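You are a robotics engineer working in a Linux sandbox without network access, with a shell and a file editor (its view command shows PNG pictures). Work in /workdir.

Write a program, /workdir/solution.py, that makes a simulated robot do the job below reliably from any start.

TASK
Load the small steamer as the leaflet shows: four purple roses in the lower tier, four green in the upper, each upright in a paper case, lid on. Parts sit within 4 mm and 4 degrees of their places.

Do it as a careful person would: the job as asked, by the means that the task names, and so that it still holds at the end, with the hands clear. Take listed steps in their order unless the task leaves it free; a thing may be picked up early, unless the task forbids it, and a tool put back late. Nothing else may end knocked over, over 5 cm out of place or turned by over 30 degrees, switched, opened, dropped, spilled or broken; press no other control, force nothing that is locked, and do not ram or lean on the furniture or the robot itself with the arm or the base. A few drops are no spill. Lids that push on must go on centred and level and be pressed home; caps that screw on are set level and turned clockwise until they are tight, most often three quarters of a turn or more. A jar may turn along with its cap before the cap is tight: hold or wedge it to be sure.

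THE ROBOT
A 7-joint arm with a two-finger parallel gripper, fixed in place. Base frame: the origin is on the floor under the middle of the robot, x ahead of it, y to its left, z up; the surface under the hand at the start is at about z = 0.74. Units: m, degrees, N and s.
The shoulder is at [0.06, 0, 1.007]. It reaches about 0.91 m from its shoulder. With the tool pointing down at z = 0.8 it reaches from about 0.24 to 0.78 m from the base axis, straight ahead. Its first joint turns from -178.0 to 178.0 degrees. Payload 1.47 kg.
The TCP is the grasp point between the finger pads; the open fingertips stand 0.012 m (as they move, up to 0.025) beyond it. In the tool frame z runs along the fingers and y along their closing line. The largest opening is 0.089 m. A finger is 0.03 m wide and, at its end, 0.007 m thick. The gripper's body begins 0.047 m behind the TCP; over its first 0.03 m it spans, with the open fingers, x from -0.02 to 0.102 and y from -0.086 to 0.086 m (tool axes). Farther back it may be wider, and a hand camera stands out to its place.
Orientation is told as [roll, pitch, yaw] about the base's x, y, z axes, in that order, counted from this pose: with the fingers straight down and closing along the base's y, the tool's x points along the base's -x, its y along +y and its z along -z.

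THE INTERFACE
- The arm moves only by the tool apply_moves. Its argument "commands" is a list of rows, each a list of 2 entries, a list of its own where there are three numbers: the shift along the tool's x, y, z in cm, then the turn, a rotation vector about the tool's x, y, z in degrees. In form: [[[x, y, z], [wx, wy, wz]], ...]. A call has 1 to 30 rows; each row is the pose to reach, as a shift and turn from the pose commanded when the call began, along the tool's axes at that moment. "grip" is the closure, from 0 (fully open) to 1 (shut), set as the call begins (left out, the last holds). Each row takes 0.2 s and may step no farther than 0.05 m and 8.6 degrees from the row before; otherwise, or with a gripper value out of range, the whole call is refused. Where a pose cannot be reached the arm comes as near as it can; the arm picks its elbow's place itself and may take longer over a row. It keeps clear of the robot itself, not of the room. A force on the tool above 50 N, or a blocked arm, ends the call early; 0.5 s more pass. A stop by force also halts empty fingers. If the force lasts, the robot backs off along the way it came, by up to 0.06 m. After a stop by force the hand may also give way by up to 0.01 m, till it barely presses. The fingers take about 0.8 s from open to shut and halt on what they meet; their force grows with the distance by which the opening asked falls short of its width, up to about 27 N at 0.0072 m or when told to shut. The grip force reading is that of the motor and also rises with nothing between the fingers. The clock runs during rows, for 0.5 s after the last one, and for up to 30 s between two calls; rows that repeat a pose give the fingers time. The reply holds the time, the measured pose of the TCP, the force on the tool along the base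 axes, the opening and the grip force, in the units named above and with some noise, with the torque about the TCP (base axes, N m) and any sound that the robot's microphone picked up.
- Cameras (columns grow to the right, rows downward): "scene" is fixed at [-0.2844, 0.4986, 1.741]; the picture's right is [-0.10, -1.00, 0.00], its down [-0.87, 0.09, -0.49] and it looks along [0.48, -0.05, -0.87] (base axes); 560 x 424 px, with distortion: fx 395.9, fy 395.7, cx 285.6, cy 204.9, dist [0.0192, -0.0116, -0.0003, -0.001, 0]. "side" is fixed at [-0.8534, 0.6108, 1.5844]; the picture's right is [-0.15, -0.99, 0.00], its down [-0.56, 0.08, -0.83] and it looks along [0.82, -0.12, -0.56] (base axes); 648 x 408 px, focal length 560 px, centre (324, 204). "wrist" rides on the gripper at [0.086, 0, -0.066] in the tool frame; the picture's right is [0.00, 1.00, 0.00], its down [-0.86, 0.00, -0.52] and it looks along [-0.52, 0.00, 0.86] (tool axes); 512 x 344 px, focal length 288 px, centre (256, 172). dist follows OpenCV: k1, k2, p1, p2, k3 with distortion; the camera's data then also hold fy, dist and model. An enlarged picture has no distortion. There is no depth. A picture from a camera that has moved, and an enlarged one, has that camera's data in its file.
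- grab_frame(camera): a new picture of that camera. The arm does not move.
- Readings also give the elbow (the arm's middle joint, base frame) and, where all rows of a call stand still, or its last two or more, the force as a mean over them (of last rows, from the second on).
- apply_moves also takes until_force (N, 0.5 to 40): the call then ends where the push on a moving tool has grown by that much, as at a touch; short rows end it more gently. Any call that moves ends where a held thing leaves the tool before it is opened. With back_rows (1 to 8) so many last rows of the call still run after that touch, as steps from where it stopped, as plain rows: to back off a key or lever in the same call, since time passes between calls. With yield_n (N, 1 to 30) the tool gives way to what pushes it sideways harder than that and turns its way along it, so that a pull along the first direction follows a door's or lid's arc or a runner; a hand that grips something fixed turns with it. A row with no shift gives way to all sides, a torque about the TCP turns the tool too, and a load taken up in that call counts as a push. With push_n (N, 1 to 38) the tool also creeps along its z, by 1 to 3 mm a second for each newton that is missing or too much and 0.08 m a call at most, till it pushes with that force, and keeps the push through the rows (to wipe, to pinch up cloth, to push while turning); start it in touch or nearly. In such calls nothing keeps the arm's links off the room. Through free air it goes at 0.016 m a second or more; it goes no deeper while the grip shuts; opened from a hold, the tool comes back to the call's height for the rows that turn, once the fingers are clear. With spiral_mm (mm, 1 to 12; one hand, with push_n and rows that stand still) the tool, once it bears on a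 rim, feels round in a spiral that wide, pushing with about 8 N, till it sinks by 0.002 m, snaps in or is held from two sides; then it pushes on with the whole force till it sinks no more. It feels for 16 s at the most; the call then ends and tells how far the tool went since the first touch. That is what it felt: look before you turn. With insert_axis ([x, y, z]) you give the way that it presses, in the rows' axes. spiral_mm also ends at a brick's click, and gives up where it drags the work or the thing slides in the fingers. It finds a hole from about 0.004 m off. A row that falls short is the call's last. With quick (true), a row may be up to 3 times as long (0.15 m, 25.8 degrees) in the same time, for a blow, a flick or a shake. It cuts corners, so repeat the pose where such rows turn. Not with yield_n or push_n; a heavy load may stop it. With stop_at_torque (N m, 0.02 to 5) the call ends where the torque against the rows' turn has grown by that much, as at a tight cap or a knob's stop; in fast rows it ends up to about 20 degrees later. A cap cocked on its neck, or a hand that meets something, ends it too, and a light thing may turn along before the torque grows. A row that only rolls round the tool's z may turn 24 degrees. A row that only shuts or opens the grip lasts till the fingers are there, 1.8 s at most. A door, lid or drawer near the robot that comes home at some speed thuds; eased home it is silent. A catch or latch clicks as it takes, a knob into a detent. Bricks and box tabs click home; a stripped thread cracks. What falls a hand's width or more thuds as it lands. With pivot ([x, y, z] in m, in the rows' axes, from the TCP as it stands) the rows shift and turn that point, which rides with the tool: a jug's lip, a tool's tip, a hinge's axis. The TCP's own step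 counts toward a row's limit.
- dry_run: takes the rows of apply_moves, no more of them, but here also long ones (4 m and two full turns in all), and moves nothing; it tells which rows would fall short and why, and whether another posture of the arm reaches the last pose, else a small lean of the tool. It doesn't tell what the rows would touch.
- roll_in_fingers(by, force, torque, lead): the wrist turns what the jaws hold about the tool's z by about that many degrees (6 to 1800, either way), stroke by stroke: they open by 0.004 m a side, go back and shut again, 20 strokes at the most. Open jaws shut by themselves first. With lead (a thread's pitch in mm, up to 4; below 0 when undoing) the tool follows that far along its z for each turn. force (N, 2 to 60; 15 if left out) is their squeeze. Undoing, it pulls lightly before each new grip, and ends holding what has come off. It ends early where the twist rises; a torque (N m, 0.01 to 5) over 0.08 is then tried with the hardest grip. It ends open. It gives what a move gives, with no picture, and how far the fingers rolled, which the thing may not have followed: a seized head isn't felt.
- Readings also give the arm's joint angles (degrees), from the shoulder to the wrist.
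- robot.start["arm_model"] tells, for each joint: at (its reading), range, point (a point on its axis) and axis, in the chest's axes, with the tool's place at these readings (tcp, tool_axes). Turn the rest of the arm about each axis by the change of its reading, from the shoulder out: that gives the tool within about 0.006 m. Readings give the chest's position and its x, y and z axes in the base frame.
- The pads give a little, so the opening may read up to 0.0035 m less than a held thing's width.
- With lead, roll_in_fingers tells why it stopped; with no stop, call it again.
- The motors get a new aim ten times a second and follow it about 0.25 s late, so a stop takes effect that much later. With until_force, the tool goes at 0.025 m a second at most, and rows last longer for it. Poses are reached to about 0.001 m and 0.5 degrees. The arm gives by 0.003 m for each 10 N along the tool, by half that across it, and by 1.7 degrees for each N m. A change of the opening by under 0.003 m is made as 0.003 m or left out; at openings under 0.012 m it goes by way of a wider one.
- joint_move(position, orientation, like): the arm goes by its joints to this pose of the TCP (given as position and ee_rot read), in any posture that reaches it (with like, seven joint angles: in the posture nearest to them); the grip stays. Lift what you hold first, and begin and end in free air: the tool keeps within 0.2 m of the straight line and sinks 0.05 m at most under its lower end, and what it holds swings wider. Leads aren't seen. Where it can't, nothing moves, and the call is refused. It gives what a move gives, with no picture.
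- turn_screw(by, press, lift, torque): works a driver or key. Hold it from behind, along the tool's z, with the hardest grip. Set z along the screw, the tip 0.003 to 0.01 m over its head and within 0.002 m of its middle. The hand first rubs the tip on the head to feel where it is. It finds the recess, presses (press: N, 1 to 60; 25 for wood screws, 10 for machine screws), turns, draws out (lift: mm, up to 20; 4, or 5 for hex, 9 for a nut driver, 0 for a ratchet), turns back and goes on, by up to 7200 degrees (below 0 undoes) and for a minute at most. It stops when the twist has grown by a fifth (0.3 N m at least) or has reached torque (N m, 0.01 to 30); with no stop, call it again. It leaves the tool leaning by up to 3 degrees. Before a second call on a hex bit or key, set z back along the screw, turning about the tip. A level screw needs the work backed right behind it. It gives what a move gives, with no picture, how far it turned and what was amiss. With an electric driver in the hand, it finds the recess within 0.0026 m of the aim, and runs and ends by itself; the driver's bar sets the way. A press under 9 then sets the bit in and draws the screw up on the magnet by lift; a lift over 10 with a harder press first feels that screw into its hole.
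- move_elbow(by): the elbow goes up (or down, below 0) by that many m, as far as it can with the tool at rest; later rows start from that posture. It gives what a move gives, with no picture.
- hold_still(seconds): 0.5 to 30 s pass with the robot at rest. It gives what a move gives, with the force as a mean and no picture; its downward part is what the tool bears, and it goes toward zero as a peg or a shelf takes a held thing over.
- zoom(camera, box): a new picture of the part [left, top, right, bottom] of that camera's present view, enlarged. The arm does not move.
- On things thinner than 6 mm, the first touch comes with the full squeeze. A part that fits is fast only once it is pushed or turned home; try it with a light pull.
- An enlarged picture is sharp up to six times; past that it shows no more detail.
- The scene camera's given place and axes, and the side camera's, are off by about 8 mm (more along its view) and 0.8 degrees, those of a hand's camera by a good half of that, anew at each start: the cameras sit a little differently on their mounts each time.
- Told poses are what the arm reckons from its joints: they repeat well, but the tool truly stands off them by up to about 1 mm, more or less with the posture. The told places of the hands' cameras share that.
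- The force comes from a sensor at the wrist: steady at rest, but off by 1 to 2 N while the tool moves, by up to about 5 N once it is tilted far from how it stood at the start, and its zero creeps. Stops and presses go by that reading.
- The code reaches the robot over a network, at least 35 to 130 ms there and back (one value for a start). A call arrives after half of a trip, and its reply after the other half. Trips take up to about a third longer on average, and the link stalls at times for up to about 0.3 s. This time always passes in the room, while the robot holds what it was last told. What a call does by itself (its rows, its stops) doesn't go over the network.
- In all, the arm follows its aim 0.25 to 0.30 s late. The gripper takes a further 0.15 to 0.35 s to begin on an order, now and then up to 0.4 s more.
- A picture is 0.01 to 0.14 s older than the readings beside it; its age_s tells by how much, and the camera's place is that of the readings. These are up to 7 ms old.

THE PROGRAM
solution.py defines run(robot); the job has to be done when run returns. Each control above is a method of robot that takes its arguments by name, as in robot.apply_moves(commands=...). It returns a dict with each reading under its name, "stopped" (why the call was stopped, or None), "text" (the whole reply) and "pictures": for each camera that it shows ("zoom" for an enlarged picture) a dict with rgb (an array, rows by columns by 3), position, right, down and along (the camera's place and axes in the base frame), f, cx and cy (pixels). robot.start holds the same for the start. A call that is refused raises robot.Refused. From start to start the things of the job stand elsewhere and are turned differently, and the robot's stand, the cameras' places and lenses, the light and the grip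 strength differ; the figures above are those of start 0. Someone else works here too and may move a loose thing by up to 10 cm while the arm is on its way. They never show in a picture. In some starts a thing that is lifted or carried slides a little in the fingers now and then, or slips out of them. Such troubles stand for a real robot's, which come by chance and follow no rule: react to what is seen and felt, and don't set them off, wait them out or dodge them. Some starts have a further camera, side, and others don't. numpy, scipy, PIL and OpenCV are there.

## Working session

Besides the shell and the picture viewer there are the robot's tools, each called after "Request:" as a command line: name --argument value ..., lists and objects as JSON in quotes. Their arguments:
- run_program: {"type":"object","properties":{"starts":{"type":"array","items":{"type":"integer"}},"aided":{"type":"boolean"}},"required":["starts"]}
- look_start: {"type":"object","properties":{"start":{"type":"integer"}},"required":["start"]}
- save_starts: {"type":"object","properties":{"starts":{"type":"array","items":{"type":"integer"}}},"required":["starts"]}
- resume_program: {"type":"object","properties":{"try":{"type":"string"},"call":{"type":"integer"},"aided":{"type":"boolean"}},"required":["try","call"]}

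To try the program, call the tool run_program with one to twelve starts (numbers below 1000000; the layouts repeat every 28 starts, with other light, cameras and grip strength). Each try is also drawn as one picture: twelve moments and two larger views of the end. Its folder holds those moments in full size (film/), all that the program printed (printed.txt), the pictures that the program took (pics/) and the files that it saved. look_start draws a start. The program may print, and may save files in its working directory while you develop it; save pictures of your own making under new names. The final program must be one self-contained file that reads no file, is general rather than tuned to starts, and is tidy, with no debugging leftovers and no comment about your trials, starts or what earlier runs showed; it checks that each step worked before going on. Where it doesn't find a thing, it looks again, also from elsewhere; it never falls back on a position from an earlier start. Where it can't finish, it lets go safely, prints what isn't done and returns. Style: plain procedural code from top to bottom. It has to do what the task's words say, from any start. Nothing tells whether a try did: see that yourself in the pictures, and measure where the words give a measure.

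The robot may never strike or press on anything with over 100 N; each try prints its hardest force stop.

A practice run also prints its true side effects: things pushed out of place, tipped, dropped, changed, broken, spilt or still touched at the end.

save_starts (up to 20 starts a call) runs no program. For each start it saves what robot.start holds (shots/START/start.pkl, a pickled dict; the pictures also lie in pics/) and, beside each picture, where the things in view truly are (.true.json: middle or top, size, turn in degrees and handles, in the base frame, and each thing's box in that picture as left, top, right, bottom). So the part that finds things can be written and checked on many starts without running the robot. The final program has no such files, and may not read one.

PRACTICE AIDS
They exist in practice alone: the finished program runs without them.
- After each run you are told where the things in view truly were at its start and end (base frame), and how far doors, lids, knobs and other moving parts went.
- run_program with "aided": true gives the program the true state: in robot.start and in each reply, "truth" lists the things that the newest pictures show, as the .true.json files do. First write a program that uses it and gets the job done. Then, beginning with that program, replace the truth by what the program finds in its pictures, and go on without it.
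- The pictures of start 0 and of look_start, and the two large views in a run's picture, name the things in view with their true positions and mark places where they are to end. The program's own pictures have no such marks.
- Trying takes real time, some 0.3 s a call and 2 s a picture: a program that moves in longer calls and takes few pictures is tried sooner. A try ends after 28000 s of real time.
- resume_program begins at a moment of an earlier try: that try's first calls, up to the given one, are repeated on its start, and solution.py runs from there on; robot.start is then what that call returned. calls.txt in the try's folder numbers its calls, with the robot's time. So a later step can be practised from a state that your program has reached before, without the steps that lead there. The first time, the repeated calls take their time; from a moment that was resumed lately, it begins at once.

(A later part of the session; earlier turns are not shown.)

```bash
cd /workdir && cat src/f_*.py
```

```text
# ---------------------------------------------------------------- handling

def others(*things):
    """Everything that the hand has to keep clear of, but for these things."""
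    return [other for other in state.things + state.stack + state.inside if not any(other is thing for thing in things)]


def held_pose():
    return state.tool @ state.held["grasp"]


def check_hold(view=None):
    """Make sure that the thing taken up is still between the fingers."""
    if not state.held:
        return
    kind = state.held["kind"]
    if kind == "case":
        holding = (state.gap > CLOSED[kind] + 0.0018
                   or match_round(view or look(), kind, held_pose(), 0.012)["score"] > MATCH)
    elif kind in WIDTH:
        holding = colour_map(view or look(), kind, held_pose() @ pose(UP * ROSE_MIDDLE), 0.01, 0.001).max() > 0.6
    else:
        holding = state.gap > {"tier": 0.0012, "lid": 0.015}[kind]
    if not holding:
        thing, state.held = {"kind": kind, "pose": held_pose()}, None
        raise lost(thing, "is not in the hand")
    # A tier that has slid down to the fingertips hangs askew and prises them apart.
    if kind == "tier" and state.gap > 0.0038 and not state.held["sag"]:
        state.held["sag"] = SAG
        raise Trouble("the tier has slid in the fingers")


def check_seat_in_hand(view):
    """Make sure that the held case or rose sits as it was taken. Gives its shift along the pads."""
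    check_hold(view)
    kind, expected = state.held["kind"], held_pose()
    seen = match_round(view, kind, expected, 0.005)
    if seen["score"] < 0.75 * MATCH or apart(seen["pose"], expected) > 0.0042:
        raise Trouble("the " + NAMES[kind] + " has slid in the fingers")
    # A rose that has sunk a little looks the same as one that has shifted.
    return expected[:3, 0] * between(expected, seen["pose"])[0, 3] * (0.75 if kind == "case" else 0.3)


def close_on(kind):
    """Close the fingers and let them come to rest, which takes a while on soft dough."""
    set_gap(CLOSED[kind])
    for _ in range(4):
        note(state.robot.hold_still(seconds=1.0))
        if kind not in COLOURS or (state.squeeze < 2.5 and abs(state.gap - CLOSED[kind]) < 0.0013):
            break


def grasp(thing, tool, grip):
    """Go down round a thing and close the fingers on it."""
    settle(shifted(tool, UP * (state.tool[2, 3] - tool[2, 3])))
    if lower(tool) > 0.002:
        raise lost(thing, "does not fit between the fingers")
    close_on(thing["kind"])
    state.held = {"kind": thing["kind"], "grasp": np.linalg.inv(grip), "from": thing["pose"], "sag": 0.0}
    state.inside = [other for other in state.inside if other is not thing]
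    forget(*(other for other in state.things if apart(other["pose"], thing["pose"]) < 0.015))


def release():
    set_gap(LOOSE[state.held["kind"]])
    state.held = None
    rise()


def put_down(tool):
    """Set what is held down gently, with the hand at this pose."""
    kind, place = state.held["kind"], tool @ state.held["grasp"]
    if apart(state.tool, tool) > 0.005 or miss(tool)[1] > 20:
        travel(raised(tool, safe_level()))
    lower(tool, 8 if kind == "tier" else 4)
    level = TABLE if place[2, 3] < TABLE + 0.04 else place[2, 3]
    thing = {"kind": kind, "pose": pose([*place[:2, 3], level], yaw_of(place)), "score": 0.0}
    if level == TABLE or kind not in WIDTH:
        state.things.append(thing)
    release()
    return thing


# ---------------------------------------------------------------- tiers and lid

def square_grips(kind):
    """The ways to hold a tier (by a plain wall) or the lid (by its knob), as (cost, tool in its frame)."""
    if kind == "lid":
        return [((tilt / 25) ** 2, hand_pose(UP * 0.052, heading, tilt) @ pose([0, 0, -fingertip(0.03)]))
                for heading, tilt in product(range(0, 360, 15), (0, 8, 15, 22))]
    wall = (WALL_IN + WALL_OUT) / 2
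    return [((tilt / 25) ** 2, hand_pose([0, side * wall, HEIGHT[kind] - 0.005], heading, tilt))
            for side, heading, tilt in product((1, -1), (0, 180), (0, 8, 15, 22, 30, 38, 45))]


def leaned_on_wall(tier, grip):
    """The pinch on a tier's wall, leaned across that wall as far as the arm's reach demands."""
    for lean in sorted(range(-25, 26), key=abs):
        tool = tier @ pose(grip[:3, 3]) @ turn([lean, 0, 0]) @ pose(-grip[:3, 3]) @ grip
        if wrist(tool)[0] < REACH - 0.005:
            break
    return tool


def plan_square(thing, seat):
    """The best grip, the hand's pose for taking the thing, and the seat as the thing is to be turned."""
    kind, plans = thing["kind"], []
    for cost, grip in square_grips(kind):
        tool = within_reach(thing["pose"] @ grip) if kind == "lid" else leaned_on_wall(thing["pose"], grip)
        cost += (step_between(thing["pose"] @ grip, tool)[1] ** 2).sum() / 50
        cost += strain(tool, LOOSE[kind], [other for other in others(thing) if not covers(thing, other)])
        for yaw in range(0, 360, 90 if kind == "lid" else 180):
            turned = seat @ pose([0, 0, 0], yaw)
            plans.append((cost + strain(turned @ grip, LOOSE[kind], []), grip, tool, turned))
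    cost, *plan = min(plans, key=lambda plan: plan[0])
    if cost == np.inf:
        raise Trouble("there is no way to take the " + kind)
    return plan


def take_square(thing, seat):
    """Pick up a tier or the lid. Gives the seat, turned as suits the grip."""
    kind = thing["kind"]
    grip, tool, seat = plan_square(thing, seat)
    travel(shifted(tool, UP * 0.055), LOOSE[kind])
    view = look()
    seen = fit_holes(view, thing["pose"]) if kind == "tier" else fit_edges([view], kind, thing["pose"], 0.006)
    plain = seen["score"] >= 15 if kind == "tier" else prominence([view], kind, seen["pose"]) > 0.05
    if not plain or deviation(thing["pose"], seen["pose"]) > 0.005:
        raise lost(thing, "has moved")
    grasp(thing, seen["pose"] @ between(thing["pose"], tool) if kind == "tier" else tool, grip)
    move(shifted(state.tool, UP * 0.03))
    check_hold()
    return seat


def measure_in_hand():
    """See how the tier or the lid now sits in the fingers: a tier may slide, the lid also turns with its knob."""
    view, expected = look(), held_pose()
    check_hold()
    if state.held["kind"] == "tier":
        seen = fit_holes(view, expected, level=False)
        actual = seen["pose"] if seen["score"] >= 8 and deviation(expected, seen["pose"]) > 0.005 else expected
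    else:
        turned = [expected @ pose([0, 0, 0], yaw) for yaw in np.arange(-15, 15.1, 0.5)]
        seen = fit_edges([view], "lid", turned[edge_scores([view], "lid", turned, 1.2).argmax()], 0.004, 0.01)
        actual = pose(expected[:3, 3] + (seen["pose"] - expected)[:3, 3] * [0.7, 0.7, 1], yaw_of(seen["pose"]))
        if prominence([view], "lid", seen["pose"]) < 0.02 or apart(expected, seen["pose"]) > 0.005:
            raise Trouble("the lid has slid in the fingers")
    state.held["grasp"] = between(state.tool, actual)


def seat_square(seat):
    """Carry the held tier or lid to its seat, set it in, and let go once the seat bears it."""
    thing = {"kind": state.held["kind"], "pose": seat, "score": 0.0}
    travel(shifted(seat, UP * 0.03) @ np.linalg.inv(state.held["grasp"]))
    measure_in_hand()
    tool = seat @ np.linalg.inv(state.held["grasp"])
    settle(shifted(tool, UP * 0.016))
    left = lower(shifted(tool, -UP * 0.001), 5)
    if left > 0.0075:
        raise Trouble("something is in the way on the steamer")
    if not left and not move(shifted(tool, -UP * 0.008), until_force=2):
        raise Trouble("the steamer is not where it was")
    state.things.append(thing)
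    release()
    return thing


def measure_on_steamer(thing):
    """Find the exact pose of a tier or the lid on the steamer. Tells whether it has sunk level into its seat."""
    kind, guess, seat = thing["kind"], thing["pose"], next_seat()
    if kind == "tier":
        seen = fit_holes(look_at(guess[:3, 3] + UP * FLOOR, distance=0.22), guess, level=False)
        plain = seen["score"] >= 20 and seen["pose"][2, 3] > seat[2, 3] - 0.03
    else:
        views = [look_at(guess[:3, 3] + UP * 0.02, heading, tilt=25) for heading in (-45, 45)]
        seen = fit_edges(views, kind, guess, 0.008, 0.012)
        plain = prominence(views, kind, seen["pose"]) > 0.04
    if not plain:
        raise lost(thing, "is not on the steamer")
    level = pose([*seen["pose"][:2, 3], seat[2, 3]], yaw_of(seen["pose"]))
    sunk = deviation(level, seen["pose"]) < 0.0035
    thing["pose"] = level if sunk else seen["pose"]
    # The seat leaves a tier little play: if it sits far off, the whole steamer has shifted.
    if sunk and kind == "tier" and apart(level, seat) > 0.0045:
        follow(level)
    return sunk


def stack_on(thing):
    """Set a tier or the lid on the steamer, and set it anew until it sits level and true."""
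    seat = next_seat()
    for tolerance in (0.0021, 0.0025, 0.003, 0.0036):
        seat = take_square(thing, seat)
        thing = seat_square(seat)
        if not measure_on_steamer(thing):
            seat = shifted(seat, 0.03 * thing["pose"][:3, 2] * [1, 1, 0])
        elif max(apart(thing["pose"], part["pose"]) for part in state.stack) > tolerance:
            seat = shifted(seat, (next_seat() - thing["pose"])[:3, 3] / 2)
        else:
            forget(thing)
            state.stack.append(thing)
            state.inside, state.corrections = [], 0
            return
    raise Trouble("the " + thing["kind"] + " does not sit right")


def measure_pan():
    state.things, state.stack = state.things + state.stack, []
    pan = locate("pan")
    measure(pan)
    forget(pan)
    state.stack = [pan]


def cover(kind):
    """Put a tier or the lid on the steamer: one that lies on it badly, or else one from the table."""
    thing = next((thing for thing in known(kind) if state.stack and covers(state.stack[0], thing)), None)
    if thing:
        measure_on_steamer(thing)
    else:
        (inspect if len(state.stack) > 1 else measure_pan)()
        thing = locate(kind)
        measure(thing)
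    stack_on(thing)


# ---------------------------------------------------------------- cases and roses

def find_steamer():
    """Look from farther off for the steamer, by the rim of its top tier."""
    top = state.stack[-1]["pose"]
    view = look_at(top[:3, 3], distance=0.38)
    fits = [fit_vessel(view, "tier", spot) for spot in square_spots(view, top[2, 3] + 0.065, 0.084)]
    best = max(fits, key=lambda fit: fit["score"], default=None)
    if best and best["score"] > 0.3:
        follow(best["pose"])


def inspect():
    """Look into the top tier: where it stands, and what stands in it."""
    top = state.stack[-1]["pose"]
    view = look_at(top[:3, 3] + UP * FLOOR, distance=0.22)
    seen = fit_holes(view, top)
    if seen["score"] < 8 or prominence([view], "tier", seen["pose"]) < 0.01:
        find_steamer()
        raise Trouble("the steamer is not where it was")
    follow(seen["pose"])
    state.inside = find_inside(view, seen["pose"])


def slots():
    """The four places in the top tier, the farthest first."""
    places = [on_top(FLOOR) @ pose([x, y, 0]) for x, y in product((SLOT, -SLOT), repeat=2)]
    return sorted(places, key=lambda place: -radius(place[:3, 3]))


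def standing_at(spot, kind):
    """The thing of that kind which stands at a place in the tier, if any."""
    return next((thing for thing in state.inside if thing["kind"] == kind and apart(thing["pose"], spot) < 0.025), None)


def release_spot(kind, spot, grip):
    """Where a thing is let go: a rose a little above its case, so that the fingers clear the rim."""
    lowest = carry_points(grip, hand_points(0.04))[:, 2].min()
    return spot if kind == "case" or spot[2, 3] == TABLE else shifted(spot, UP * (HEIGHT["case"] + 0.001 - lowest))


def plan_round(things, spot):
    """Which of the things to bring to the spot, and how: (thing, grip, taking pose, placing pose), or None."""
    kind = things[0]["kind"]
    around = [other for other in others() if apart(other["pose"], spot) > 0.025 or other["kind"] not in WIDTH]
    endings = []
    for cost, grip in round_grips(kind):
        effort, tool = best_heading(release_spot(kind, spot, grip), grip, LOOSE[kind], around)
        if effort < np.inf:
            endings.append((cost + effort, grip, tool))
    plans = []
    for thing, (cost, grip, placing) in product(things, endings):
        effort, taking = best_heading(thing["pose"], grip, WIDE[kind], others(thing))
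        plans.append((cost + effort - 25 * radius(thing["pose"][:3, 3]), thing, grip, taking, placing))
    cost, *plan = min(plans, key=lambda plan: plan[0], default=[np.inf])
    return plan if cost < np.inf else None


def take_round(thing, grip, tool):
    kind = thing["kind"]
    state.tried.append(tool)
    travel(shifted(tool, UP * 0.045), WIDE[kind])
    view = look()
    seen, case = (match_round(view, sought, thing["pose"], 0.012) for sought in (kind, "case"))
    if seen["score"] < MATCH:
        raise lost(thing, "has moved")
    if kind != "case" and case["score"] > 0.42:
        state.things += [case] if case["pose"][2, 3] == TABLE else []
        raise Trouble("the " + NAMES[kind] + " stands in a paper case")
    tool = shifted(tool, (seen["pose"] - thing["pose"])[:3, 3])
    thing["pose"] = seen["pose"]
    grasp(thing, tool, grip)
    move(shifted(state.tool, UP * 0.03))
    check_seat_in_hand(look())


def set_round(tool):
    """Carry the held case or rose over the tier, aim by the tier's holes and set it down."""
    tier = state.stack[-1]["pose"]
    spot = between(tier, tool @ state.held["grasp"])
    travel(raised(tool, safe_level()))
    view = look()
    offset = check_seat_in_hand(view)
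    seen = fit_holes(view, tier)
    if seen["score"] >= 8:
        tier = seen["pose"]
    tool = shifted(tool, (tier @ spot - tool @ state.held["grasp"])[:3, 3] - offset)
    settle(raised(tool, safe_level() - 0.018))
    if lower(tool, 3) > 0.012:
        raise Trouble("something is in the way in the tier")
    release()


def free_spot():
    """A clear place on the table, within easy reach, where something stood before."""
    def merit(spot):
        room = min([0.05] + [distance_to(thing, carry_points(spot, 0.03 * CIRCLE)) for thing in others()])
        return room - 0.1 * abs(radius(spot[:3, 3]) - 0.55)

    return max((pose([*seen[:2, 3], TABLE]) for seen in state.seen), key=merit)


def move_to_table(things):
    """Set one of these things on a clear place of the table."""
    plan = plan_round(things, free_spot())
    if not plan:
        forget(*things)
        raise Trouble("there is no way to take the " + NAMES[things[0]["kind"]])
    take_round(*plan[:3])
    put_down(plan[3])


def plan_turning(rose):
    """How to take a fallen rose by its body and set it on the table with its bud turned up.

    Where the hand cannot turn that far, the rose is laid down with its bud toward the robot.
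    Gives the grip and the hand's poses for taking and for placing.
    """
    kind, spot, around = rose["kind"], free_spot()[:3, 3], others(rose)
    body = carry_points(pose(UP * 0.019) @ turn([0, rose["slope"], 0]), UP * -0.0065)
    plans = [(np.inf,)]
    for way, tilt, depth in product((1, -1), range(-30, 51, 10), (0.007, 0.002)):
        grip = hand_pose(body, 90 - 90 * way, tilt) @ pose([0, 0, depth - fingertip(WIDTH[kind])])
        effort = strain(rose["pose"] @ grip, WIDE[kind], around) + 0.004 / depth
        for angle, yaw in product((0, 70, 80), range(-180, 180, 15)):
            if effort < np.inf and -30 <= tilt + way * angle <= 50:
                tool = pose(spot + UP * 0.016, bearing(spot) + yaw) @ turn([0, -angle, 0]) @ pose(-body) @ grip
                cost = effort + strain(tool, LOOSE[kind], around) - angle / 4 - (0 if angle else abs(yaw) / 30)
                plans.append((cost, grip, rose["pose"] @ grip, tool))
    cost, *plan = min(plans, key=lambda plan: plan[0])
    if cost == np.inf:
        raise lost(rose, "lies where the hand has no room")
    return plan


def stand_up(rose):
    """Take a close look at a rose that seems to have fallen over, and turn it toward upright."""
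    rose.pop("slope")
    rose.update(match_rose(look_at(rose["pose"][:3, 3] + UP * 0.02, distance=0.2), rose["kind"], rose["pose"]))
    if rose["score"] < MATCH:
        raise lost(rose, "has moved")
    if "slope" in rose:
        grip, taking, placing = plan_turning(rose)
        travel(shifted(taking, UP * 0.045), WIDE[rose["kind"]])
        grasp(rose, taking, grip)
        move(shifted(state.tool, UP * 0.03))
        check_hold()
        look_again(put_down(placing))


def bring(kind, spot):
    """Bring a case or a rose to a place in the tier, or else do what makes that possible.

    A rose that has fallen into a case on the table goes in with that case, in place of an empty one.
    """
    locate(kind)
    for rose in known(kind):
        if "slope" in rose:
            return stand_up(rose)
    filled = [case for case, rose in product(known("case"), state.things)
              if rose["kind"] in COLOURS and apart(case["pose"], rose["pose"]) < 0.015]
    things = filled if filled and kind == "case" else known(kind)
    plan = plan_round(things, spot)
    if plan:
        take_round(*plan[:3])
        set_round(plan[3])
    else:
        move_to_table([standing_at(spot, "case")] if filled and kind != "case" else things)


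def shift_case(case, rose, by):
    """Move a case in the tier a little, with the rose that may be in it."""
    state.corrections += 1
    around = others(case, rose)
    plans = [(*best_heading(case["pose"], grip, SNUG, around), cost, grip) for cost, grip in round_grips("case")]
    effort, tool, _, grip = min(plans, key=lambda plan: plan[0] + plan[2])
    if effort == np.inf:
        return drag_case(case, rose, by)
    state.tried.append(tool)
    travel(raised(tool, safe_level()), SNUG)
    seen = match_round(look(), "case", case["pose"], 0.005)
    if seen["score"] > MATCH:
        tool = shifted(tool, (seen["pose"] - case["pose"])[:3, 3])
    grasp(case, tool, grip)
    settle(shifted(tool, by + UP * 0.004))
    lower(shifted(tool, by), 3)
    release()


def drag_case(case, rose, by):
    """Slide a case that the fingers cannot get round: by its rose, or with the fingers inside it."""
    gap, depth = (LOOSE[rose["kind"]], HEIGHT["case"] + 0.001) if rose else (0.012, 0.008)
    spot, plans = pose([*(rose or case)["pose"][:2, 3], case["pose"][2, 3] + depth]), []
    for tilt in range(0, 41, 8):
        tips = hand_pose(UP * 0.015 * np.sin(np.radians(tilt)), 0, tilt)
        grip = tips @ pose([0.008 * (tilt > 10), 0, -fingertip(gap)])
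        effort, tool = best_heading(spot, grip, gap, others(case, rose))
        plans.append((effort + (tilt / 15) ** 2, tool))
    effort, tool = min(plans, key=lambda plan: plan[0])
    if effort == np.inf:
        raise Trouble("there is no room to move a paper case in the tier")
    travel(raised(tool, safe_level()), gap)
    if lower(tool, 3) > 0.003:
        raise Trouble("something is in the way in the tier")
    if rose:
        close_on(rose["kind"])
        by = by + (case["pose"] - rose["pose"])[:3, 3] * [1, 1, 0]
    move(shifted(tool, by * (1 + (0.003 if rose else 0.005) / np.linalg.norm(by))))
    move(shifted(tool, by))
    set_gap(gap)
    rise()


def do_next_chore(colour):
    """Do what has to be done next in the top tier. Tells whether there was anything."""
    cases, roses = ([standing_at(spot, kind) for spot in slots()] for kind in ("case", colour))
    strays = [thing for thing in state.inside if not any(thing is placed for placed in cases + roses)]
    strays += [rose for case, rose in zip(cases, roses) if rose and not case]
    for rose in state.inside:
        if "slope" in rose:
            stand_up(rose)
            return True
    if strays:
        move_to_table(strays[:1])
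        return True
    tolerance = np.interp(state.corrections, [5, 10], [0.0019, 0.0034])
    for spot, case, rose in zip(slots(), cases, roses):
        if case:
            errors = np.array([(thing["pose"] - spot)[:3, 3] * [1, 1, 0] for thing in (case, rose) if thing])
            if np.linalg.norm(errors, axis=1).max() > tolerance and np.linalg.norm(errors.mean(0)) > tolerance / 2:
                shift_case(case, rose, -errors.mean(0))
                return True
    for spot, case in zip(slots(), cases):
        if not case:
            bring("case", spot)
            return True
    for spot, case, rose in zip(slots(), cases, roses):
        if not rose:
            bring(colour, shifted(spot, 0.5 * (case["pose"] - spot)[:3, 3]))
            return True
    return False


def fill(colour):
    """Put four cases and then four roses into the top tier, and put right what stands amiss."""
    for _ in range(30):
        inspect()
        if not do_next_chore(colour):
            return
    raise Trouble("the tier does not get filled")


# ---------------------------------------------------------------- the job

def recover():
    """Go up, unwind the arm, put back what the hand holds, and look again where something went amiss."""
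    if abs(state.joints[2]) > 70 or abs(state.joints[4]) > 100:
        take_posture()
    if state.held:
        put_down(state.held["from"] @ np.linalg.inv(state.held["grasp"]))
    rise()
    while state.doubts:
        look_again(state.doubts.pop())


def persist(step, *arguments):
    """Carry out a step, starting it anew when something goes wrong. Tells whether it worked."""
    for _ in range(12):
        try:
            recover()
            step(*arguments)
            return True
        except Trouble as trouble:
            print("Setback:", trouble)
    return False


def run(robot):
    vars(state).update(robot=robot, mount=np.eye(4), held=None, things=[], stack=[], inside=[],
                       seen=[], shades=[], doubts=[], tried=[])
    note(robot.start)
    take_posture()
    steps = [("measuring the camera", calibrate), ("finding the things", search, ALL_THINGS),
             ("the lower tier", cover, "tier"), ("the purple roses", fill, "purple"),
             ("the upper tier", cover, "tier"), ("the green roses", fill, "green"), ("the lid", cover, "lid")]
    while steps and persist(*steps[0][1:]):
        steps.pop(0)
    persist(take_posture)
    print("Not done: " + ", ".join(step[0] for step in steps) if steps else "The steamer is loaded.")
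```

```bash
cd /workdir && cat hook.py x3.py dev.py L fin.py f42.py rp.py pv.py
```

```text
# ---- development only
import pickle as _pk, sys as _sys, time as _time
np.set_printoptions(precision=2, suppress=True, linewidth=200)
_log = []; _out = open('log.txt', 'w'); _dev = SimpleNamespace(clock=0, truth=None, t0=_time.time())
def _say(*a): print(f'[{_dev.clock:.0f}]', *a, file=_out, flush=True)
def _stack():
    f, n = _sys._getframe(2), []
    while f and f.f_code.co_name != 'run':
        if f.f_code.co_name[0] not in '_<' and f.f_code.co_name not in ('persist', 'glide', 'send'): n.append(f.f_code.co_name)
        f = f.f_back
    return '/'.join(n[::-1])
_note = note
def note(reply):
    _dev.clock = reply['clock']; _dev.reply = reply
    if _dev.clock > 2000: raise SystemError('too long')
    return _note(reply)
_send = send
def send(poses, gap=None, **o):
    r = _send(poses, gap, **o)
    _say(_stack(), len(poses), 'p', to_polar(state.tool)[[0, 3]].round(), (to_polar(state.tool)[1:3] * 1000).round(), 'err', ((state.tool - poses[-1])[:3, 3] * 1000).round(1), round(miss(poses[-1])[1], 1), 'gap', state.gap, state.squeeze, 'F', _dev.reply['ft_force'], 'q', np.round(state.joints).astype(int), r or '', _dev.reply.get('sound', _dev.reply.get('sounds', '')))
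    return r
def look():
    r = state.robot.grab_frame(camera="wrist"); p = r["pictures"]["wrist"]
    rec = dict(p, rgb=cv2.imencode('.png', np.asarray(p['rgb']))[1], tool=state.tool, gap=state.gap, truth=r.get('truth'), where=_stack(), clock=_dev.clock,
               state={k: v for k, v in vars(state).items() if k not in ('robot', 'shades')})
    _pk.dump(rec, open(f'view{len(_log):03d}.pkl', 'wb')); _say('VIEW', len(_log), rec['where']); _log.append(1)
    return make_view(p, state.tool, state.gap)
_inspect = inspect
def inspect():
    _inspect()
    print('inside', ' | '.join(' '.join(f"{t['kind'][0]}{t['score']:.2f} {((t['pose']-s)[:2,3]*1000).round(1)}" for t in state.inside if apart(t['pose'], s) < 0.025) for s in slots()), len(state.inside), file=_out, flush=True)
_release = release
def release():
    if _EXTRA and state.held['kind'] in WIDTH:
        k, P = state.held['kind'], held_pose(); S = min(slots(), key=lambda s: apart(s, P))
        a = match_round(look(), k, P, 0.008); set_gap(LOOSE[k]); P2 = P.copy()
        if k != 'case': P2[2, 3] = S[2, 3] + CASE_FLOOR
        b = match_round(look(), k, P2, 0.008)
        _say('RELEASE', k, 'model', ((P - S)[:3, 3] * 1000).round(1), f"before {a['score']:.2f}", ((a['pose'] - S)[:2, 3] * 1000).round(1), f"after {b['score']:.2f}", ((b['pose'] - S)[:2, 3] * 1000).round(1))
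        state.held = None; rise()
    else: _release()
_EXTRA = False
_print = print
def print(*a, **k):
    if 'file' not in k: _print(f'[{_dev.clock:.0f}]', *a, file=_out, flush=True); _print(f'[{_dev.clock:.0f}]', *a)
    else: _print(*a, **k)
_run = run
def run(robot):
    try: _run(robot)
    finally: print('end; real', round(_time.time() - _dev.t0), 'views', len(_log))
def _mm(a): return (np.asarray(a) * 1000).round(1)
def slant_of(m): return np.degrees(np.arccos(min(1.0, abs(m[2, 2]))))
_csih = check_seat_in_hand
def check_seat_in_hand(view):
    s = match_round(view, state.held['kind'], held_pose(), 0.005)
    print('hand', round(s['score'], 2), _mm(between(held_pose(), s['pose'])[:2, 3]), round(slant_of(state.held['grasp'])), file=_out)
    return _csih(view)
_mos = measure_on_steamer
def measure_on_steamer(s):
    seat = s['pose']; r = _mos(s)
    _say('seated', r, s['kind'], _mm(step_between(seat, s['pose'])[0]), step_between(seat, s['pose'])[1], 'from pan', _mm((s['pose'] - state.stack[0]['pose'])[:2, 3]))
    return r


def tip_over(rose, yaw, upside=False):
    """test mischief: lay a rose on its side"""
    rose["slope"] = 0; P = rose["pose"][:3, 3]; best = (np.inf,)
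    for h in range(-150, 151, 15):
        grip = hand_pose(UP * 0.014, 0, 45) @ pose([0, 0, 0.001 - fingertip(0.042)]); R = pose(P, bearing(P) + h)
        best = min(best, (strain(R @ grip, 0.054, others(rose)) + h * 1e-6, R), key=lambda b: b[0])
    if best[0] == np.inf: return False
    R = best[1]; opts = []
    for h in range(-150, 151, 15):
        tool = hand_pose(P + UP * 0.022, bearing(P) + h, -30) @ pose([0, 0, 0.001 - fingertip(0.042)])
        if strain(tool, 0.054, others(rose)) < 6: opts.append(tool)
    if not opts: return False
    rose["pose"] = R; travel(shifted(R @ grip, UP * 0.045), 0.054); grasp(rose, R @ grip, grip); move(shifted(state.tool, UP * 0.03))
    put_down(opts[yaw % len(opts)]); return True

_set_round = set_round
def set_round(tool):
    k = "case" if state.held["kind"] == "case" else "rose"; _dev.count[k] += 1
    if (k, _dev.count[k]) in _dev.todo:
        d = np.array([*_dev.rng.uniform(-0.03, 0.03, 2), 0]); print("MISCHIEF drop", k, _mm(d))
        travel(raised(shifted(tool, d), safe_level())); set_gap(LOOSE[state.held["kind"]] + 0.004); set_gap(CLOSED[state.held["kind"]]); check_hold()
    _set_round(tool)
def run(robot):
    vars(state).update(robot=robot, mount=np.eye(4), held=None, things=[], stack=[], inside=[], seen=[], shades=[], doubts=[], tried=[])
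    note(robot.start); _dev.rng = rng = np.random.default_rng(int(np.asarray(robot.start["pictures"]["wrist"]["rgb"]).sum())); _dev.count = dict(case=0, rose=0); _dev.todo = []
    take_posture(); persist(calibrate); persist(search, ALL_THINGS); persist(stack_lower_tier)
    mode = MODE(rng); print("MODE", mode)
    if mode == "A": _dev.todo = [("case", 2), ("case", 4)]
    if mode == "B": _dev.todo = [("rose", 1), ("rose", 4)]
    if mode == "D":
        roses = sorted(known("purple"), key=lambda t: radius(t["pose"][:3, 3]))
        for rose in roses[:2]:
            try:
                if tip_over(rose, rng.integers(50)): look_again(state.things[-1])
            except Trouble as e: print("mischief failed", e); state.held = None; take_posture()
        case = min(known("case"), key=lambda t: radius(t["pose"][:3, 3])); spot = case["pose"] @ pose(UP * 0.0031)
        plan = plan_round(roses[2:3], spot); take_round(*plan[:3]); put_down(plan[3]); look_again(state.things[-1])
    print("RESULT", persist(fill, "purple")); persist(inspect); take_posture()
MODE = lambda rng: "ABD"[rng.integers(3)]
import glob,pickle,json,sys,time,numpy as np,cv2
src=''.join(open(f).read() for f in sorted(glob.glob('/workdir/src/*.py')))
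exec(compile(src,'sol','exec'),globals())
np.set_printoptions(precision=2,suppress=True,linewidth=200)
def setm(m):
    state.mount=pose(m[:3])@turn(np.degrees(m[3:6]))
def V(f):
    c=pickle.load(open(f,'rb')); T=pose(c['tp']); T[:3,:3]=c['tR']
    v=make_view(c,T,c['gap']); v['truth']=c['truth']; v['rgb']=c['rgb']; v['name']=f; return v
def white(vs):
    state.white=np.median(np.concatenate([v['colour'][v['grey']>np.median(v['grey'])][::20] for v in vs]),0)
def alltruth(vs):
    d={}
    for v in vs:
        for t in v['truth'] or []: d[(t['name'],*np.round(t['centre'],2))]=t
    return list(d.values())
KN={'case':'case','purple':'purple','green':'green','tier':'tier','pan':'pan'}
def old():
    for d in sorted(glob.glob('runs/009*')):
        state.mount=pickle.load(open(d+'/M.pk','rb')); vs=[V(f) for f in sorted(glob.glob(d+'/s*.pkl'))]; white(vs); yield d,vs
def W(f,restore=True):
    c=pickle.load(open(f,'rb')); c['rgb']=cv2.imdecode(c['rgb'],1)
    if restore: vars(state).update(c['state'])
    v=make_view(c,c['tool'],c['gap']); v.update(truth=c['truth'],rgb=c['rgb'],name=f,where=c['where'],st=c['state'],clock=c['clock']); return v
def views(d,pat=''):
    for f in sorted(glob.glob(d+'/view*.pkl')):
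        if pat in pickle.load(open(f,'rb'))['where']: yield W(f)
def sheet(ims,cols=4,out='v/t.png',scale=1):
    ims=[np.ascontiguousarray(i) for i in ims]; ims+=[0*ims[0]]*(-len(ims)%cols)
    im=np.vstack([np.hstack(ims[i:i+cols]) for i in range(0,len(ims),cols)]); cv2.imwrite(out,cv2.resize(im,None,fx=scale,fy=scale,interpolation=cv2.INTER_AREA))
def pic(v,txt=''):
    im=v['rgb'][:,:,::-1].copy(); cv2.putText(im,v['name'][-7:-4]+' '+v['where'][-30:]+' '+txt,(2,12),0,0.45,(0,0,255),1); return im
def draw(v,im,P,kind,col=(0,255,0)):
    if kind in WIDTH:
        a=np.linspace(0,6.28,30); r,z=(RIM_RADIUS,RIM_HEIGHT) if kind=='case' else (0.021,0.01)
        cv2.polylines(im,[np.round(project(v,carry_points(P,np.c_[r*np.cos(a),r*np.sin(a),0*a+z]))*16).astype(np.int32)],True,col,1,cv2.LINE_AA,4)
    else:
        for e in project(v,carry_points(P,edges_of(kind))): cv2.line(im,*[tuple(np.round(p*16).astype(int).clip(-30000,30000).tolist()) for p in e],col,1,cv2.LINE_AA,4)
    return im
def slant_of(m): return np.degrees(np.arccos(min(1.0, abs(m[2, 2]))))
#!/bin/bash
awk -v a=$2 -v b=$3 '{t=$1; gsub(/[\[\]]/,"",t); if (t+0>=a && t+0<=b) print}' runs/$1/log.txt | sed 's/q \[[^]]*\]//; s/cover\///; s/stack_on\///; s/seat_square\/seat_square/seat_square/; s/; the commanded pose is now the measured one//; s/  */ /g' | cut -c1-200
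import sys,glob,json,cv2,numpy as np
def err(name,pan,tiers,parts):
    x,y,a=pan; c,s=np.cos(np.radians(a)),np.sin(np.radians(a)); R=np.array([[c,-s],[s,c]])
    slots=np.array([[i,j] for i in(.0398,-.0398) for j in(.0398,-.0398)])@R.T+[x,y]
    P=np.array(parts).reshape(-1,2)/1000; e=np.linalg.norm(P[:,None]-slots,axis=2).min(1)*1000
    T=np.array(tiers).reshape(2,3)
    print(name,'tiers mm',np.hypot(T[:,0]/1000-x,T[:,1]/1000-y).round(4)*1000,'deg',(T[:,2]-a+90)%180-90,'worst case/rose mm %.1f'%e.max(),len(P))
def sheet(dirs,pans,out):
    rows=[]
    for d,(x,y,_) in zip(dirs,pans):
        fs=sorted(glob.glob(d+'/pics/*_wrist.png')); pick={}
        for f in fs:
            j=json.load(open(f[:-3]+'json')); p=np.array(j['position'])+0.22*np.array(j['along'])
            if np.hypot(p[0]-x,p[1]-y)<0.015:
                for k,z in enumerate((0.8045,0.866)):
                    if abs(p[2]-z)<0.012: pick[k]=f
        ims=[cv2.imread(f) for f in (pick[0],pick[1],fs[-1])]
        ims=[cv2.resize(i[:,70:442],None,fx=.72,fy=.72,interpolation=cv2.INTER_AREA) for i in ims]
        im=np.hstack(ims); cv2.putText(im,d.split('start')[1],(2,20),0,0.7,(0,0,255),2); rows.append(im)
    cv2.imwrite(out,np.vstack([np.hstack(rows[i:i+2]) for i in range(0,len(rows),2)]))
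from fin import *
D={
86:((.595,.458,-45),[595,458,-45,596,458,-45],[596,514,595,402,651,457,538,458,538,458,595,513,595,402,651,458,540,459,595,402,651,458,540,459,595,402]),
87:((.733,.076,-95),[735,75,-95,734,75,-95],[777,113,689,40,776,112,770,33,769,31,775,111,690,41,697,119,690,41,699,119,697,119,770,33,769,33]),
88:((.525,.513,-44),[526,514,-44,525,514,136],[525,457,471,513,581,515,528,456,526,569,582,514,527,458,525,568,468,512,525,569,581,514,526,456,468,513]),
89:((.55,.386,-46),[551,386,-46,550,385,-46],[606,386,551,329,550,442,496,386,607,384,551,442,495,384,495,386,550,329,551,329,551,442,551,442,608,385]),
90:((.552,.384,-46),[553,384,134,552,384,134],[551,329,496,386,607,383,551,328,552,329,609,383,554,440,495,385,496,385,552,328,553,440,553,441,496,386]),
91:((.594,.437,-42),[595,437,-42,596,436,-42],[652,440,538,435,651,438,597,381,538,434,593,492,651,439,539,434,539,434,599,381,599,380,591,494,591,492]),
92:((.555,.513,134),[556,514,-45,556,513,-45],[611,515,611,514,500,514,498,514,554,457,556,457,555,568,555,569,555,458,555,457,612,513,611,513,555,569]),
93:((.525,.417,-43),[526,418,137,526,417,-43],[528,362,469,416,524,473,528,360,524,474,583,420,526,361,523,475,469,414,525,473,469,415,469,416,582,420]),
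94:((.615,.021,-87),[615,21,94,615,22,-87],[573,59,571,59,576,-21,656,-15,656,-17,578,-21,656,-15,652,63,571,58,658,-16,578,-20,577,-21,652,63]),
95:((.497,.47,44),[497,470,-135,497,470,45],[495,525,497,414,496,413,441,471,496,526,552,468,552,469,495,527,553,468,496,412,440,469,439,469,496,414]),
96:((.661,-.042,-86),[663,-43,-86,662,-43,-86],[619,-4,618,-4,618,-6,624,-85,625,-84,625,-83,704,-80,704,-79,620,-6,705,-80,699,0,700,0,704,-80]),
97:((.475,.419,-57),[475,419,-57,476,420,123],[421,431,422,431,530,406,463,364,530,409,487,473,462,364,529,408,463,365,421,432,420,430,486,474,488,473])}
for k,v in D.items(): err(k,*v)
sheet([f'runs/042_start{k}' for k in D],[v[0] for v in D.values()],'v/end42.png')
from dev import *
CAM=np.eye(4); CAM[:3,:3]=np.transpose([[0,1,0],[-0.857,0,-0.516],[-0.516,0,0.857]]); CAM[:3,3]=CAMERA_PLACE
def P(d,n,gap=0.089):
    j=json.load(open(f'{d}/pics/{n:03d}_wrist.json')); j['rgb']=cv2.imread(f'{d}/pics/{n:03d}_wrist.png')[:,:,::-1]
    c=pose(j['position']); c[:3,:3]=np.transpose([j['right'],j['down'],j['along']])
    v=make_view(j,c@np.linalg.inv(CAM),gap); v.update(rgb=np.ascontiguousarray(j['rgb']),name=f'{n:03d}.png',where=''); return v
def nums(d): return [int(f[-13:-10]) for f in sorted(glob.glob(d+'/pics/*_wrist.png'))]
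def calib(d,tier,ns):
    state.mount=np.eye(4); s=[]
    for n in ns:
        v=P(d,n); seen=fit_holes(v,fit_edges([v],'tier',tier,0.015)['pose'],level=False)
        if seen['score']>=20: s.append((v,*find_holes(v,seen['pose'],0.003))); tier,e=fit_mount(s,tier)
    return tier,e,len(s)
import sys,glob,cv2,json,numpy as np
d=sys.argv[1]; fs=sorted(glob.glob(d+'/pics/*_wrist.png')); a,b=int(sys.argv[2]),int(sys.argv[3]); ims=[]
for f in fs:
    n=int(f.split('/')[-1][:3])
    if a<=n<=b:
        im=cv2.imread(f); cv2.putText(im,str(n),(2,14),0,0.5,(0,0,255),1); ims.append(im); print(n,json.load(open(f[:-3]+'json'))['position'])
c=3 if len(ims)<=9 else 4; ims+=[ims[0]*0]*(-len(ims)%c)
cv2.imwrite('v/t.png',np.vstack([np.hstack(ims[i:i+c]) for i in range(0,len(ims),c)]))
```

```bash
cd /workdir && ls runs | tail -30 && ls runs/044_start107 runs/044_start111 | head -40 && cat runs/044_start107/printed.txt | head -40 && cat runs/044_start111/printed.txt | head -40 && wc -l runs/044_start107/calls.txt runs/044_start111/calls.txt && ls runs/044_start107/pics | wc -l
```

```text
041_start84
041_start85
042_start86
042_start87
042_start88
042_start89
042_start90
042_start91
042_start92
042_start93
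042_start94
042_start95
042_start96
042_start97
043_start100
043_start101
043_start102
043_start103
043_start104
043_start105
043_start98
043_start99
044_start106
044_start107
044_start108
044_start109
044_start110
044_start111
044_start112
044_start113
runs/044_start107:
calls.txt
film
film.png
pics
printed.txt
solution.py

runs/044_start111:
calls.txt
film
film.png
pics
printed.txt
solution.py
Setback: the paper case is not in the hand
Setback: there is no way to take the paper case
Setback: the paper case has moved
Setback: there is no way to take the paper case
Setback: there is no way to take the paper case
Setback: there is no way to take the paper case
Setback: there is no way to take the paper case
Setback: the paper case has moved
Setback: there is no way to take the paper case
Setback: there is no way to take the paper case
Setback: the paper case has moved
Setback: there is no way to take the paper case
Not done: the green roses, the lid
Setback: the paper case is not in the hand
Setback: the purple rose is not in the hand
Setback: the purple rose is not in the hand
Setback: the purple rose lies where the hand has no room
Setback: the purple rose lies where the hand has no room
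Setback: the purple rose lies where the hand has no room
Setback: the purple rose lies where the hand has no room
Setback: the purple rose lies where the hand has no room
Setback: the purple rose lies where the hand has no room
Setback: the purple rose lies where the hand has no room
Setback: the purple rose lies where the hand has no room
Setback: the purple rose lies where the hand has no room
Not done: the purple roses, the upper tier, the green roses, the lid
  556 runs/044_start107/calls.txt
  429 runs/044_start111/calls.txt
  985 total
344
```

```bash
cd /workdir && diff <(cat src_042/*.py) <(cat src/*.py); cat x4.py
```

```text
293,294c293,307
< def match_rose(view, kind, guess):
<     """A rose near a guessed pose. One that has fallen over has a slope, and its x toward the bud."""
---
> def find_upturned(view, floor, half):
>     """Cases that lie upside down round a pose, by their bottoms: plain discs, brighter than the wall round them."""
>     step, plane = 0.001, floor @ pose(UP * HEIGHT["case"])
>     spot = offsets(0.026, step)
>     half += spot.real.max()
>     slope = slope_of(flatten(view, view["grey"], plane, half, step))
>     slope *= flatten(view, view["free"], plane, half, step) / np.hypot(abs(slope), 0.04)
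>     ring, disc = abs(abs(spot) - 0.024) < step, abs(spot) < 0.02
>     scores = -correlate(slope, ring * np.exp(1j * np.angle(spot)) / ring.sum()) - correlate(abs(slope), disc / disc.sum())
>     return [{"kind": "case", "pose": floor @ pose(place), "score": score, "slope": 180}
>             for score, place in peaks(scores, step, 0.04, 0.55, 4)]
> 
> 
> def match_any_way(view, kind, guess):
>     """A case or rose near a guessed pose. One that has fallen over has a slope, and a rose its x toward the bud."""
297a311,312
>     if kind == "case":
>         return (find_upturned(view, guess, 0.012) + [upright])[0]
349c364
<     found = [match_rose(view, kind, guess) if kind in COLOURS and np.linalg.norm(eye(view) - guess[:3, 3]) < 0.45
---
>     found = [match_any_way(view, kind, guess) if kind in COLOURS and np.linalg.norm(eye(view) - guess[:3, 3]) < 0.45
351c366,369
<     return strongest([thing for thing in found if thing["score"] > (0.85 if "slope" in thing else MATCH)], 0.03)
---
>     found = [thing for thing in found if thing["score"] > (0.85 if "slope" in thing else MATCH)]
>     if kind == "case":
>         found += find_upturned(view, plane @ pose(-UP * level), 0.3)
>     return strongest(found, 0.03)
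359a378
>     found = strongest(found + find_upturned(view, floor, half), 0.02)
363c382
<             found.append(match_rose(view, kind, floor @ pose(spot)))
---
>             found.append(match_any_way(view, kind, floor @ pose(spot)))
601a621,630
> def top_of(thing):
>     return thing["pose"][2, 3] + HEIGHT[thing["kind"]]
> 
> 
> def openness(point, things):
>     """How well the hand can work at a point: well clear of things, the more so of tall ones, and within easy reach."""
>     room = [distance_to(thing, [point]) - (top_of(thing) - point[2]) / 2 for thing in things]
>     return min([0.06, *room]) - 0.1 * abs(radius(point) - 0.55)
> 
> 
611c640
<         low = points[points[:, 2] < thing["pose"][2, 3] + HEIGHT[thing["kind"]] + room]
---
>         low = points[points[:, 2] < top_of(thing) + room]
614c643
<         if joint[2] < thing["pose"][2, 3] + HEIGHT[thing["kind"]] + 0.08:
---
>         if joint[2] < top_of(thing) + 0.08:
620a650,659
> def clear_of(level, tool, gap):
>     """The hand's pose, lifted where a part of the hand would be lower than a level."""
>     return shifted(tool, UP * max(0, level - carry_points(tool, hand_points(gap))[:, 2].min()))
> 
> 
> def novelty_cost(tool):
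>     """A hand pose that has been tried at about that place before costs more."""
>     return sum(apart(tool, other) < 0.03 and np.linalg.norm(tool - other) < 0.3 for other in state.tried)
> 
> 
739,740c778
<     tops = [thing["pose"][2, 3] + HEIGHT[thing["kind"]] for thing in state.stack + state.things + state.doubts]
<     return max([TABLE + HEIGHT["tier"], *tops]) + 0.025
---
>     return max([TABLE + HEIGHT["tier"], *map(top_of, state.stack + state.things + state.doubts)]) + 0.025


_seat_square = seat_square
def seat_square(seat):
    k = len(state.stack); todo = _dev.todo.pop(k, None)
    if todo: print("MISCHIEF", k, todo)
    if todo == "off":
        a = _dev.rng.uniform(0, 6.28); d = 0.008 * np.array([np.cos(a), np.sin(a), 0])
        thing = {"kind": state.held["kind"], "pose": seat, "score": 0.0}
        travel(shifted(seat, UP * 0.03) @ np.linalg.inv(state.held["grasp"])); measure_in_hand()
        lower(shifted(seat, d) @ np.linalg.inv(state.held["grasp"]), 3); state.things.append(thing); release()
        if _dev.rng.random() < 0.5: raise lost(thing, "test")
        return thing
    if todo == "drop":
        travel(shifted(seat, UP * 0.03) @ np.linalg.inv(state.held["grasp"])); measure_in_hand()
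        move(shifted(state.tool, np.array([*_dev.rng.uniform(-0.006, 0.006, 2), 0.0 if _dev.rng.random() < 0.4 else 0.01]))); set_gap(LOOSE[state.held["kind"]]); set_gap(0); check_hold()
    return _seat_square(seat)
_grasp = grasp
def grasp(thing, tool, grip):
    if _dev.todo.get(len(state.stack)) == "shallow":
        _dev.todo.pop(len(state.stack)); print("MISCHIEF shallow"); tool = shifted(tool, UP * _dev.rng.uniform(0.022, 0.026))
    _grasp(thing, tool, grip)
def push():
    top = state.stack[-1]; pan = state.stack[0]["pose"]; best = None
    for yaw in (90, 270):
        P = pan @ pose([0, 0, 0], yaw)
        for h in (0, 90, 180, 270):
            a, b = (within_reach(P @ hand_pose([x, 0.02, 0.045], h + 0.1)) for x in (0.15, 0.075))
            c = strain(a, 0.0, []) + strain(b, 0.0, []) + radius(a[:3, 3]) * 0 + (0 if h in (0,) else 100)
            if best is None or c < best[0]: best = (c, a, b)
    print("MISCHIEF push", best[0]); travel(best[1], 0.0); move(best[2]); move(best[1]); rise()
def run(robot):
    vars(state).update(robot=robot, mount=np.eye(4), held=None, things=[], stack=[], inside=[], seen=[], shades=[], doubts=[], tried=[])
    note(robot.start); _dev.rng = rng = np.random.default_rng(int(np.asarray(robot.start["pictures"]["wrist"]["rgb"]).sum())); _dev.todo = {}
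    take_posture(); persist(calibrate); persist(search, ALL_THINGS)
    _dev.todo = {1: rng.choice(["off", "drop", "shallow"]), 2: rng.choice(["off", "drop", "shallow"]), 3: rng.choice(["off", "drop"])}
    print("TODO", list(map(str, _dev.todo.values())))
    ok = persist(cover, "tier")
    if ok and rng.random() < 0.5: push()
    print("RESULT", ok and persist(cover, "tier") and persist(cover, "lid")); persist(take_posture)
```

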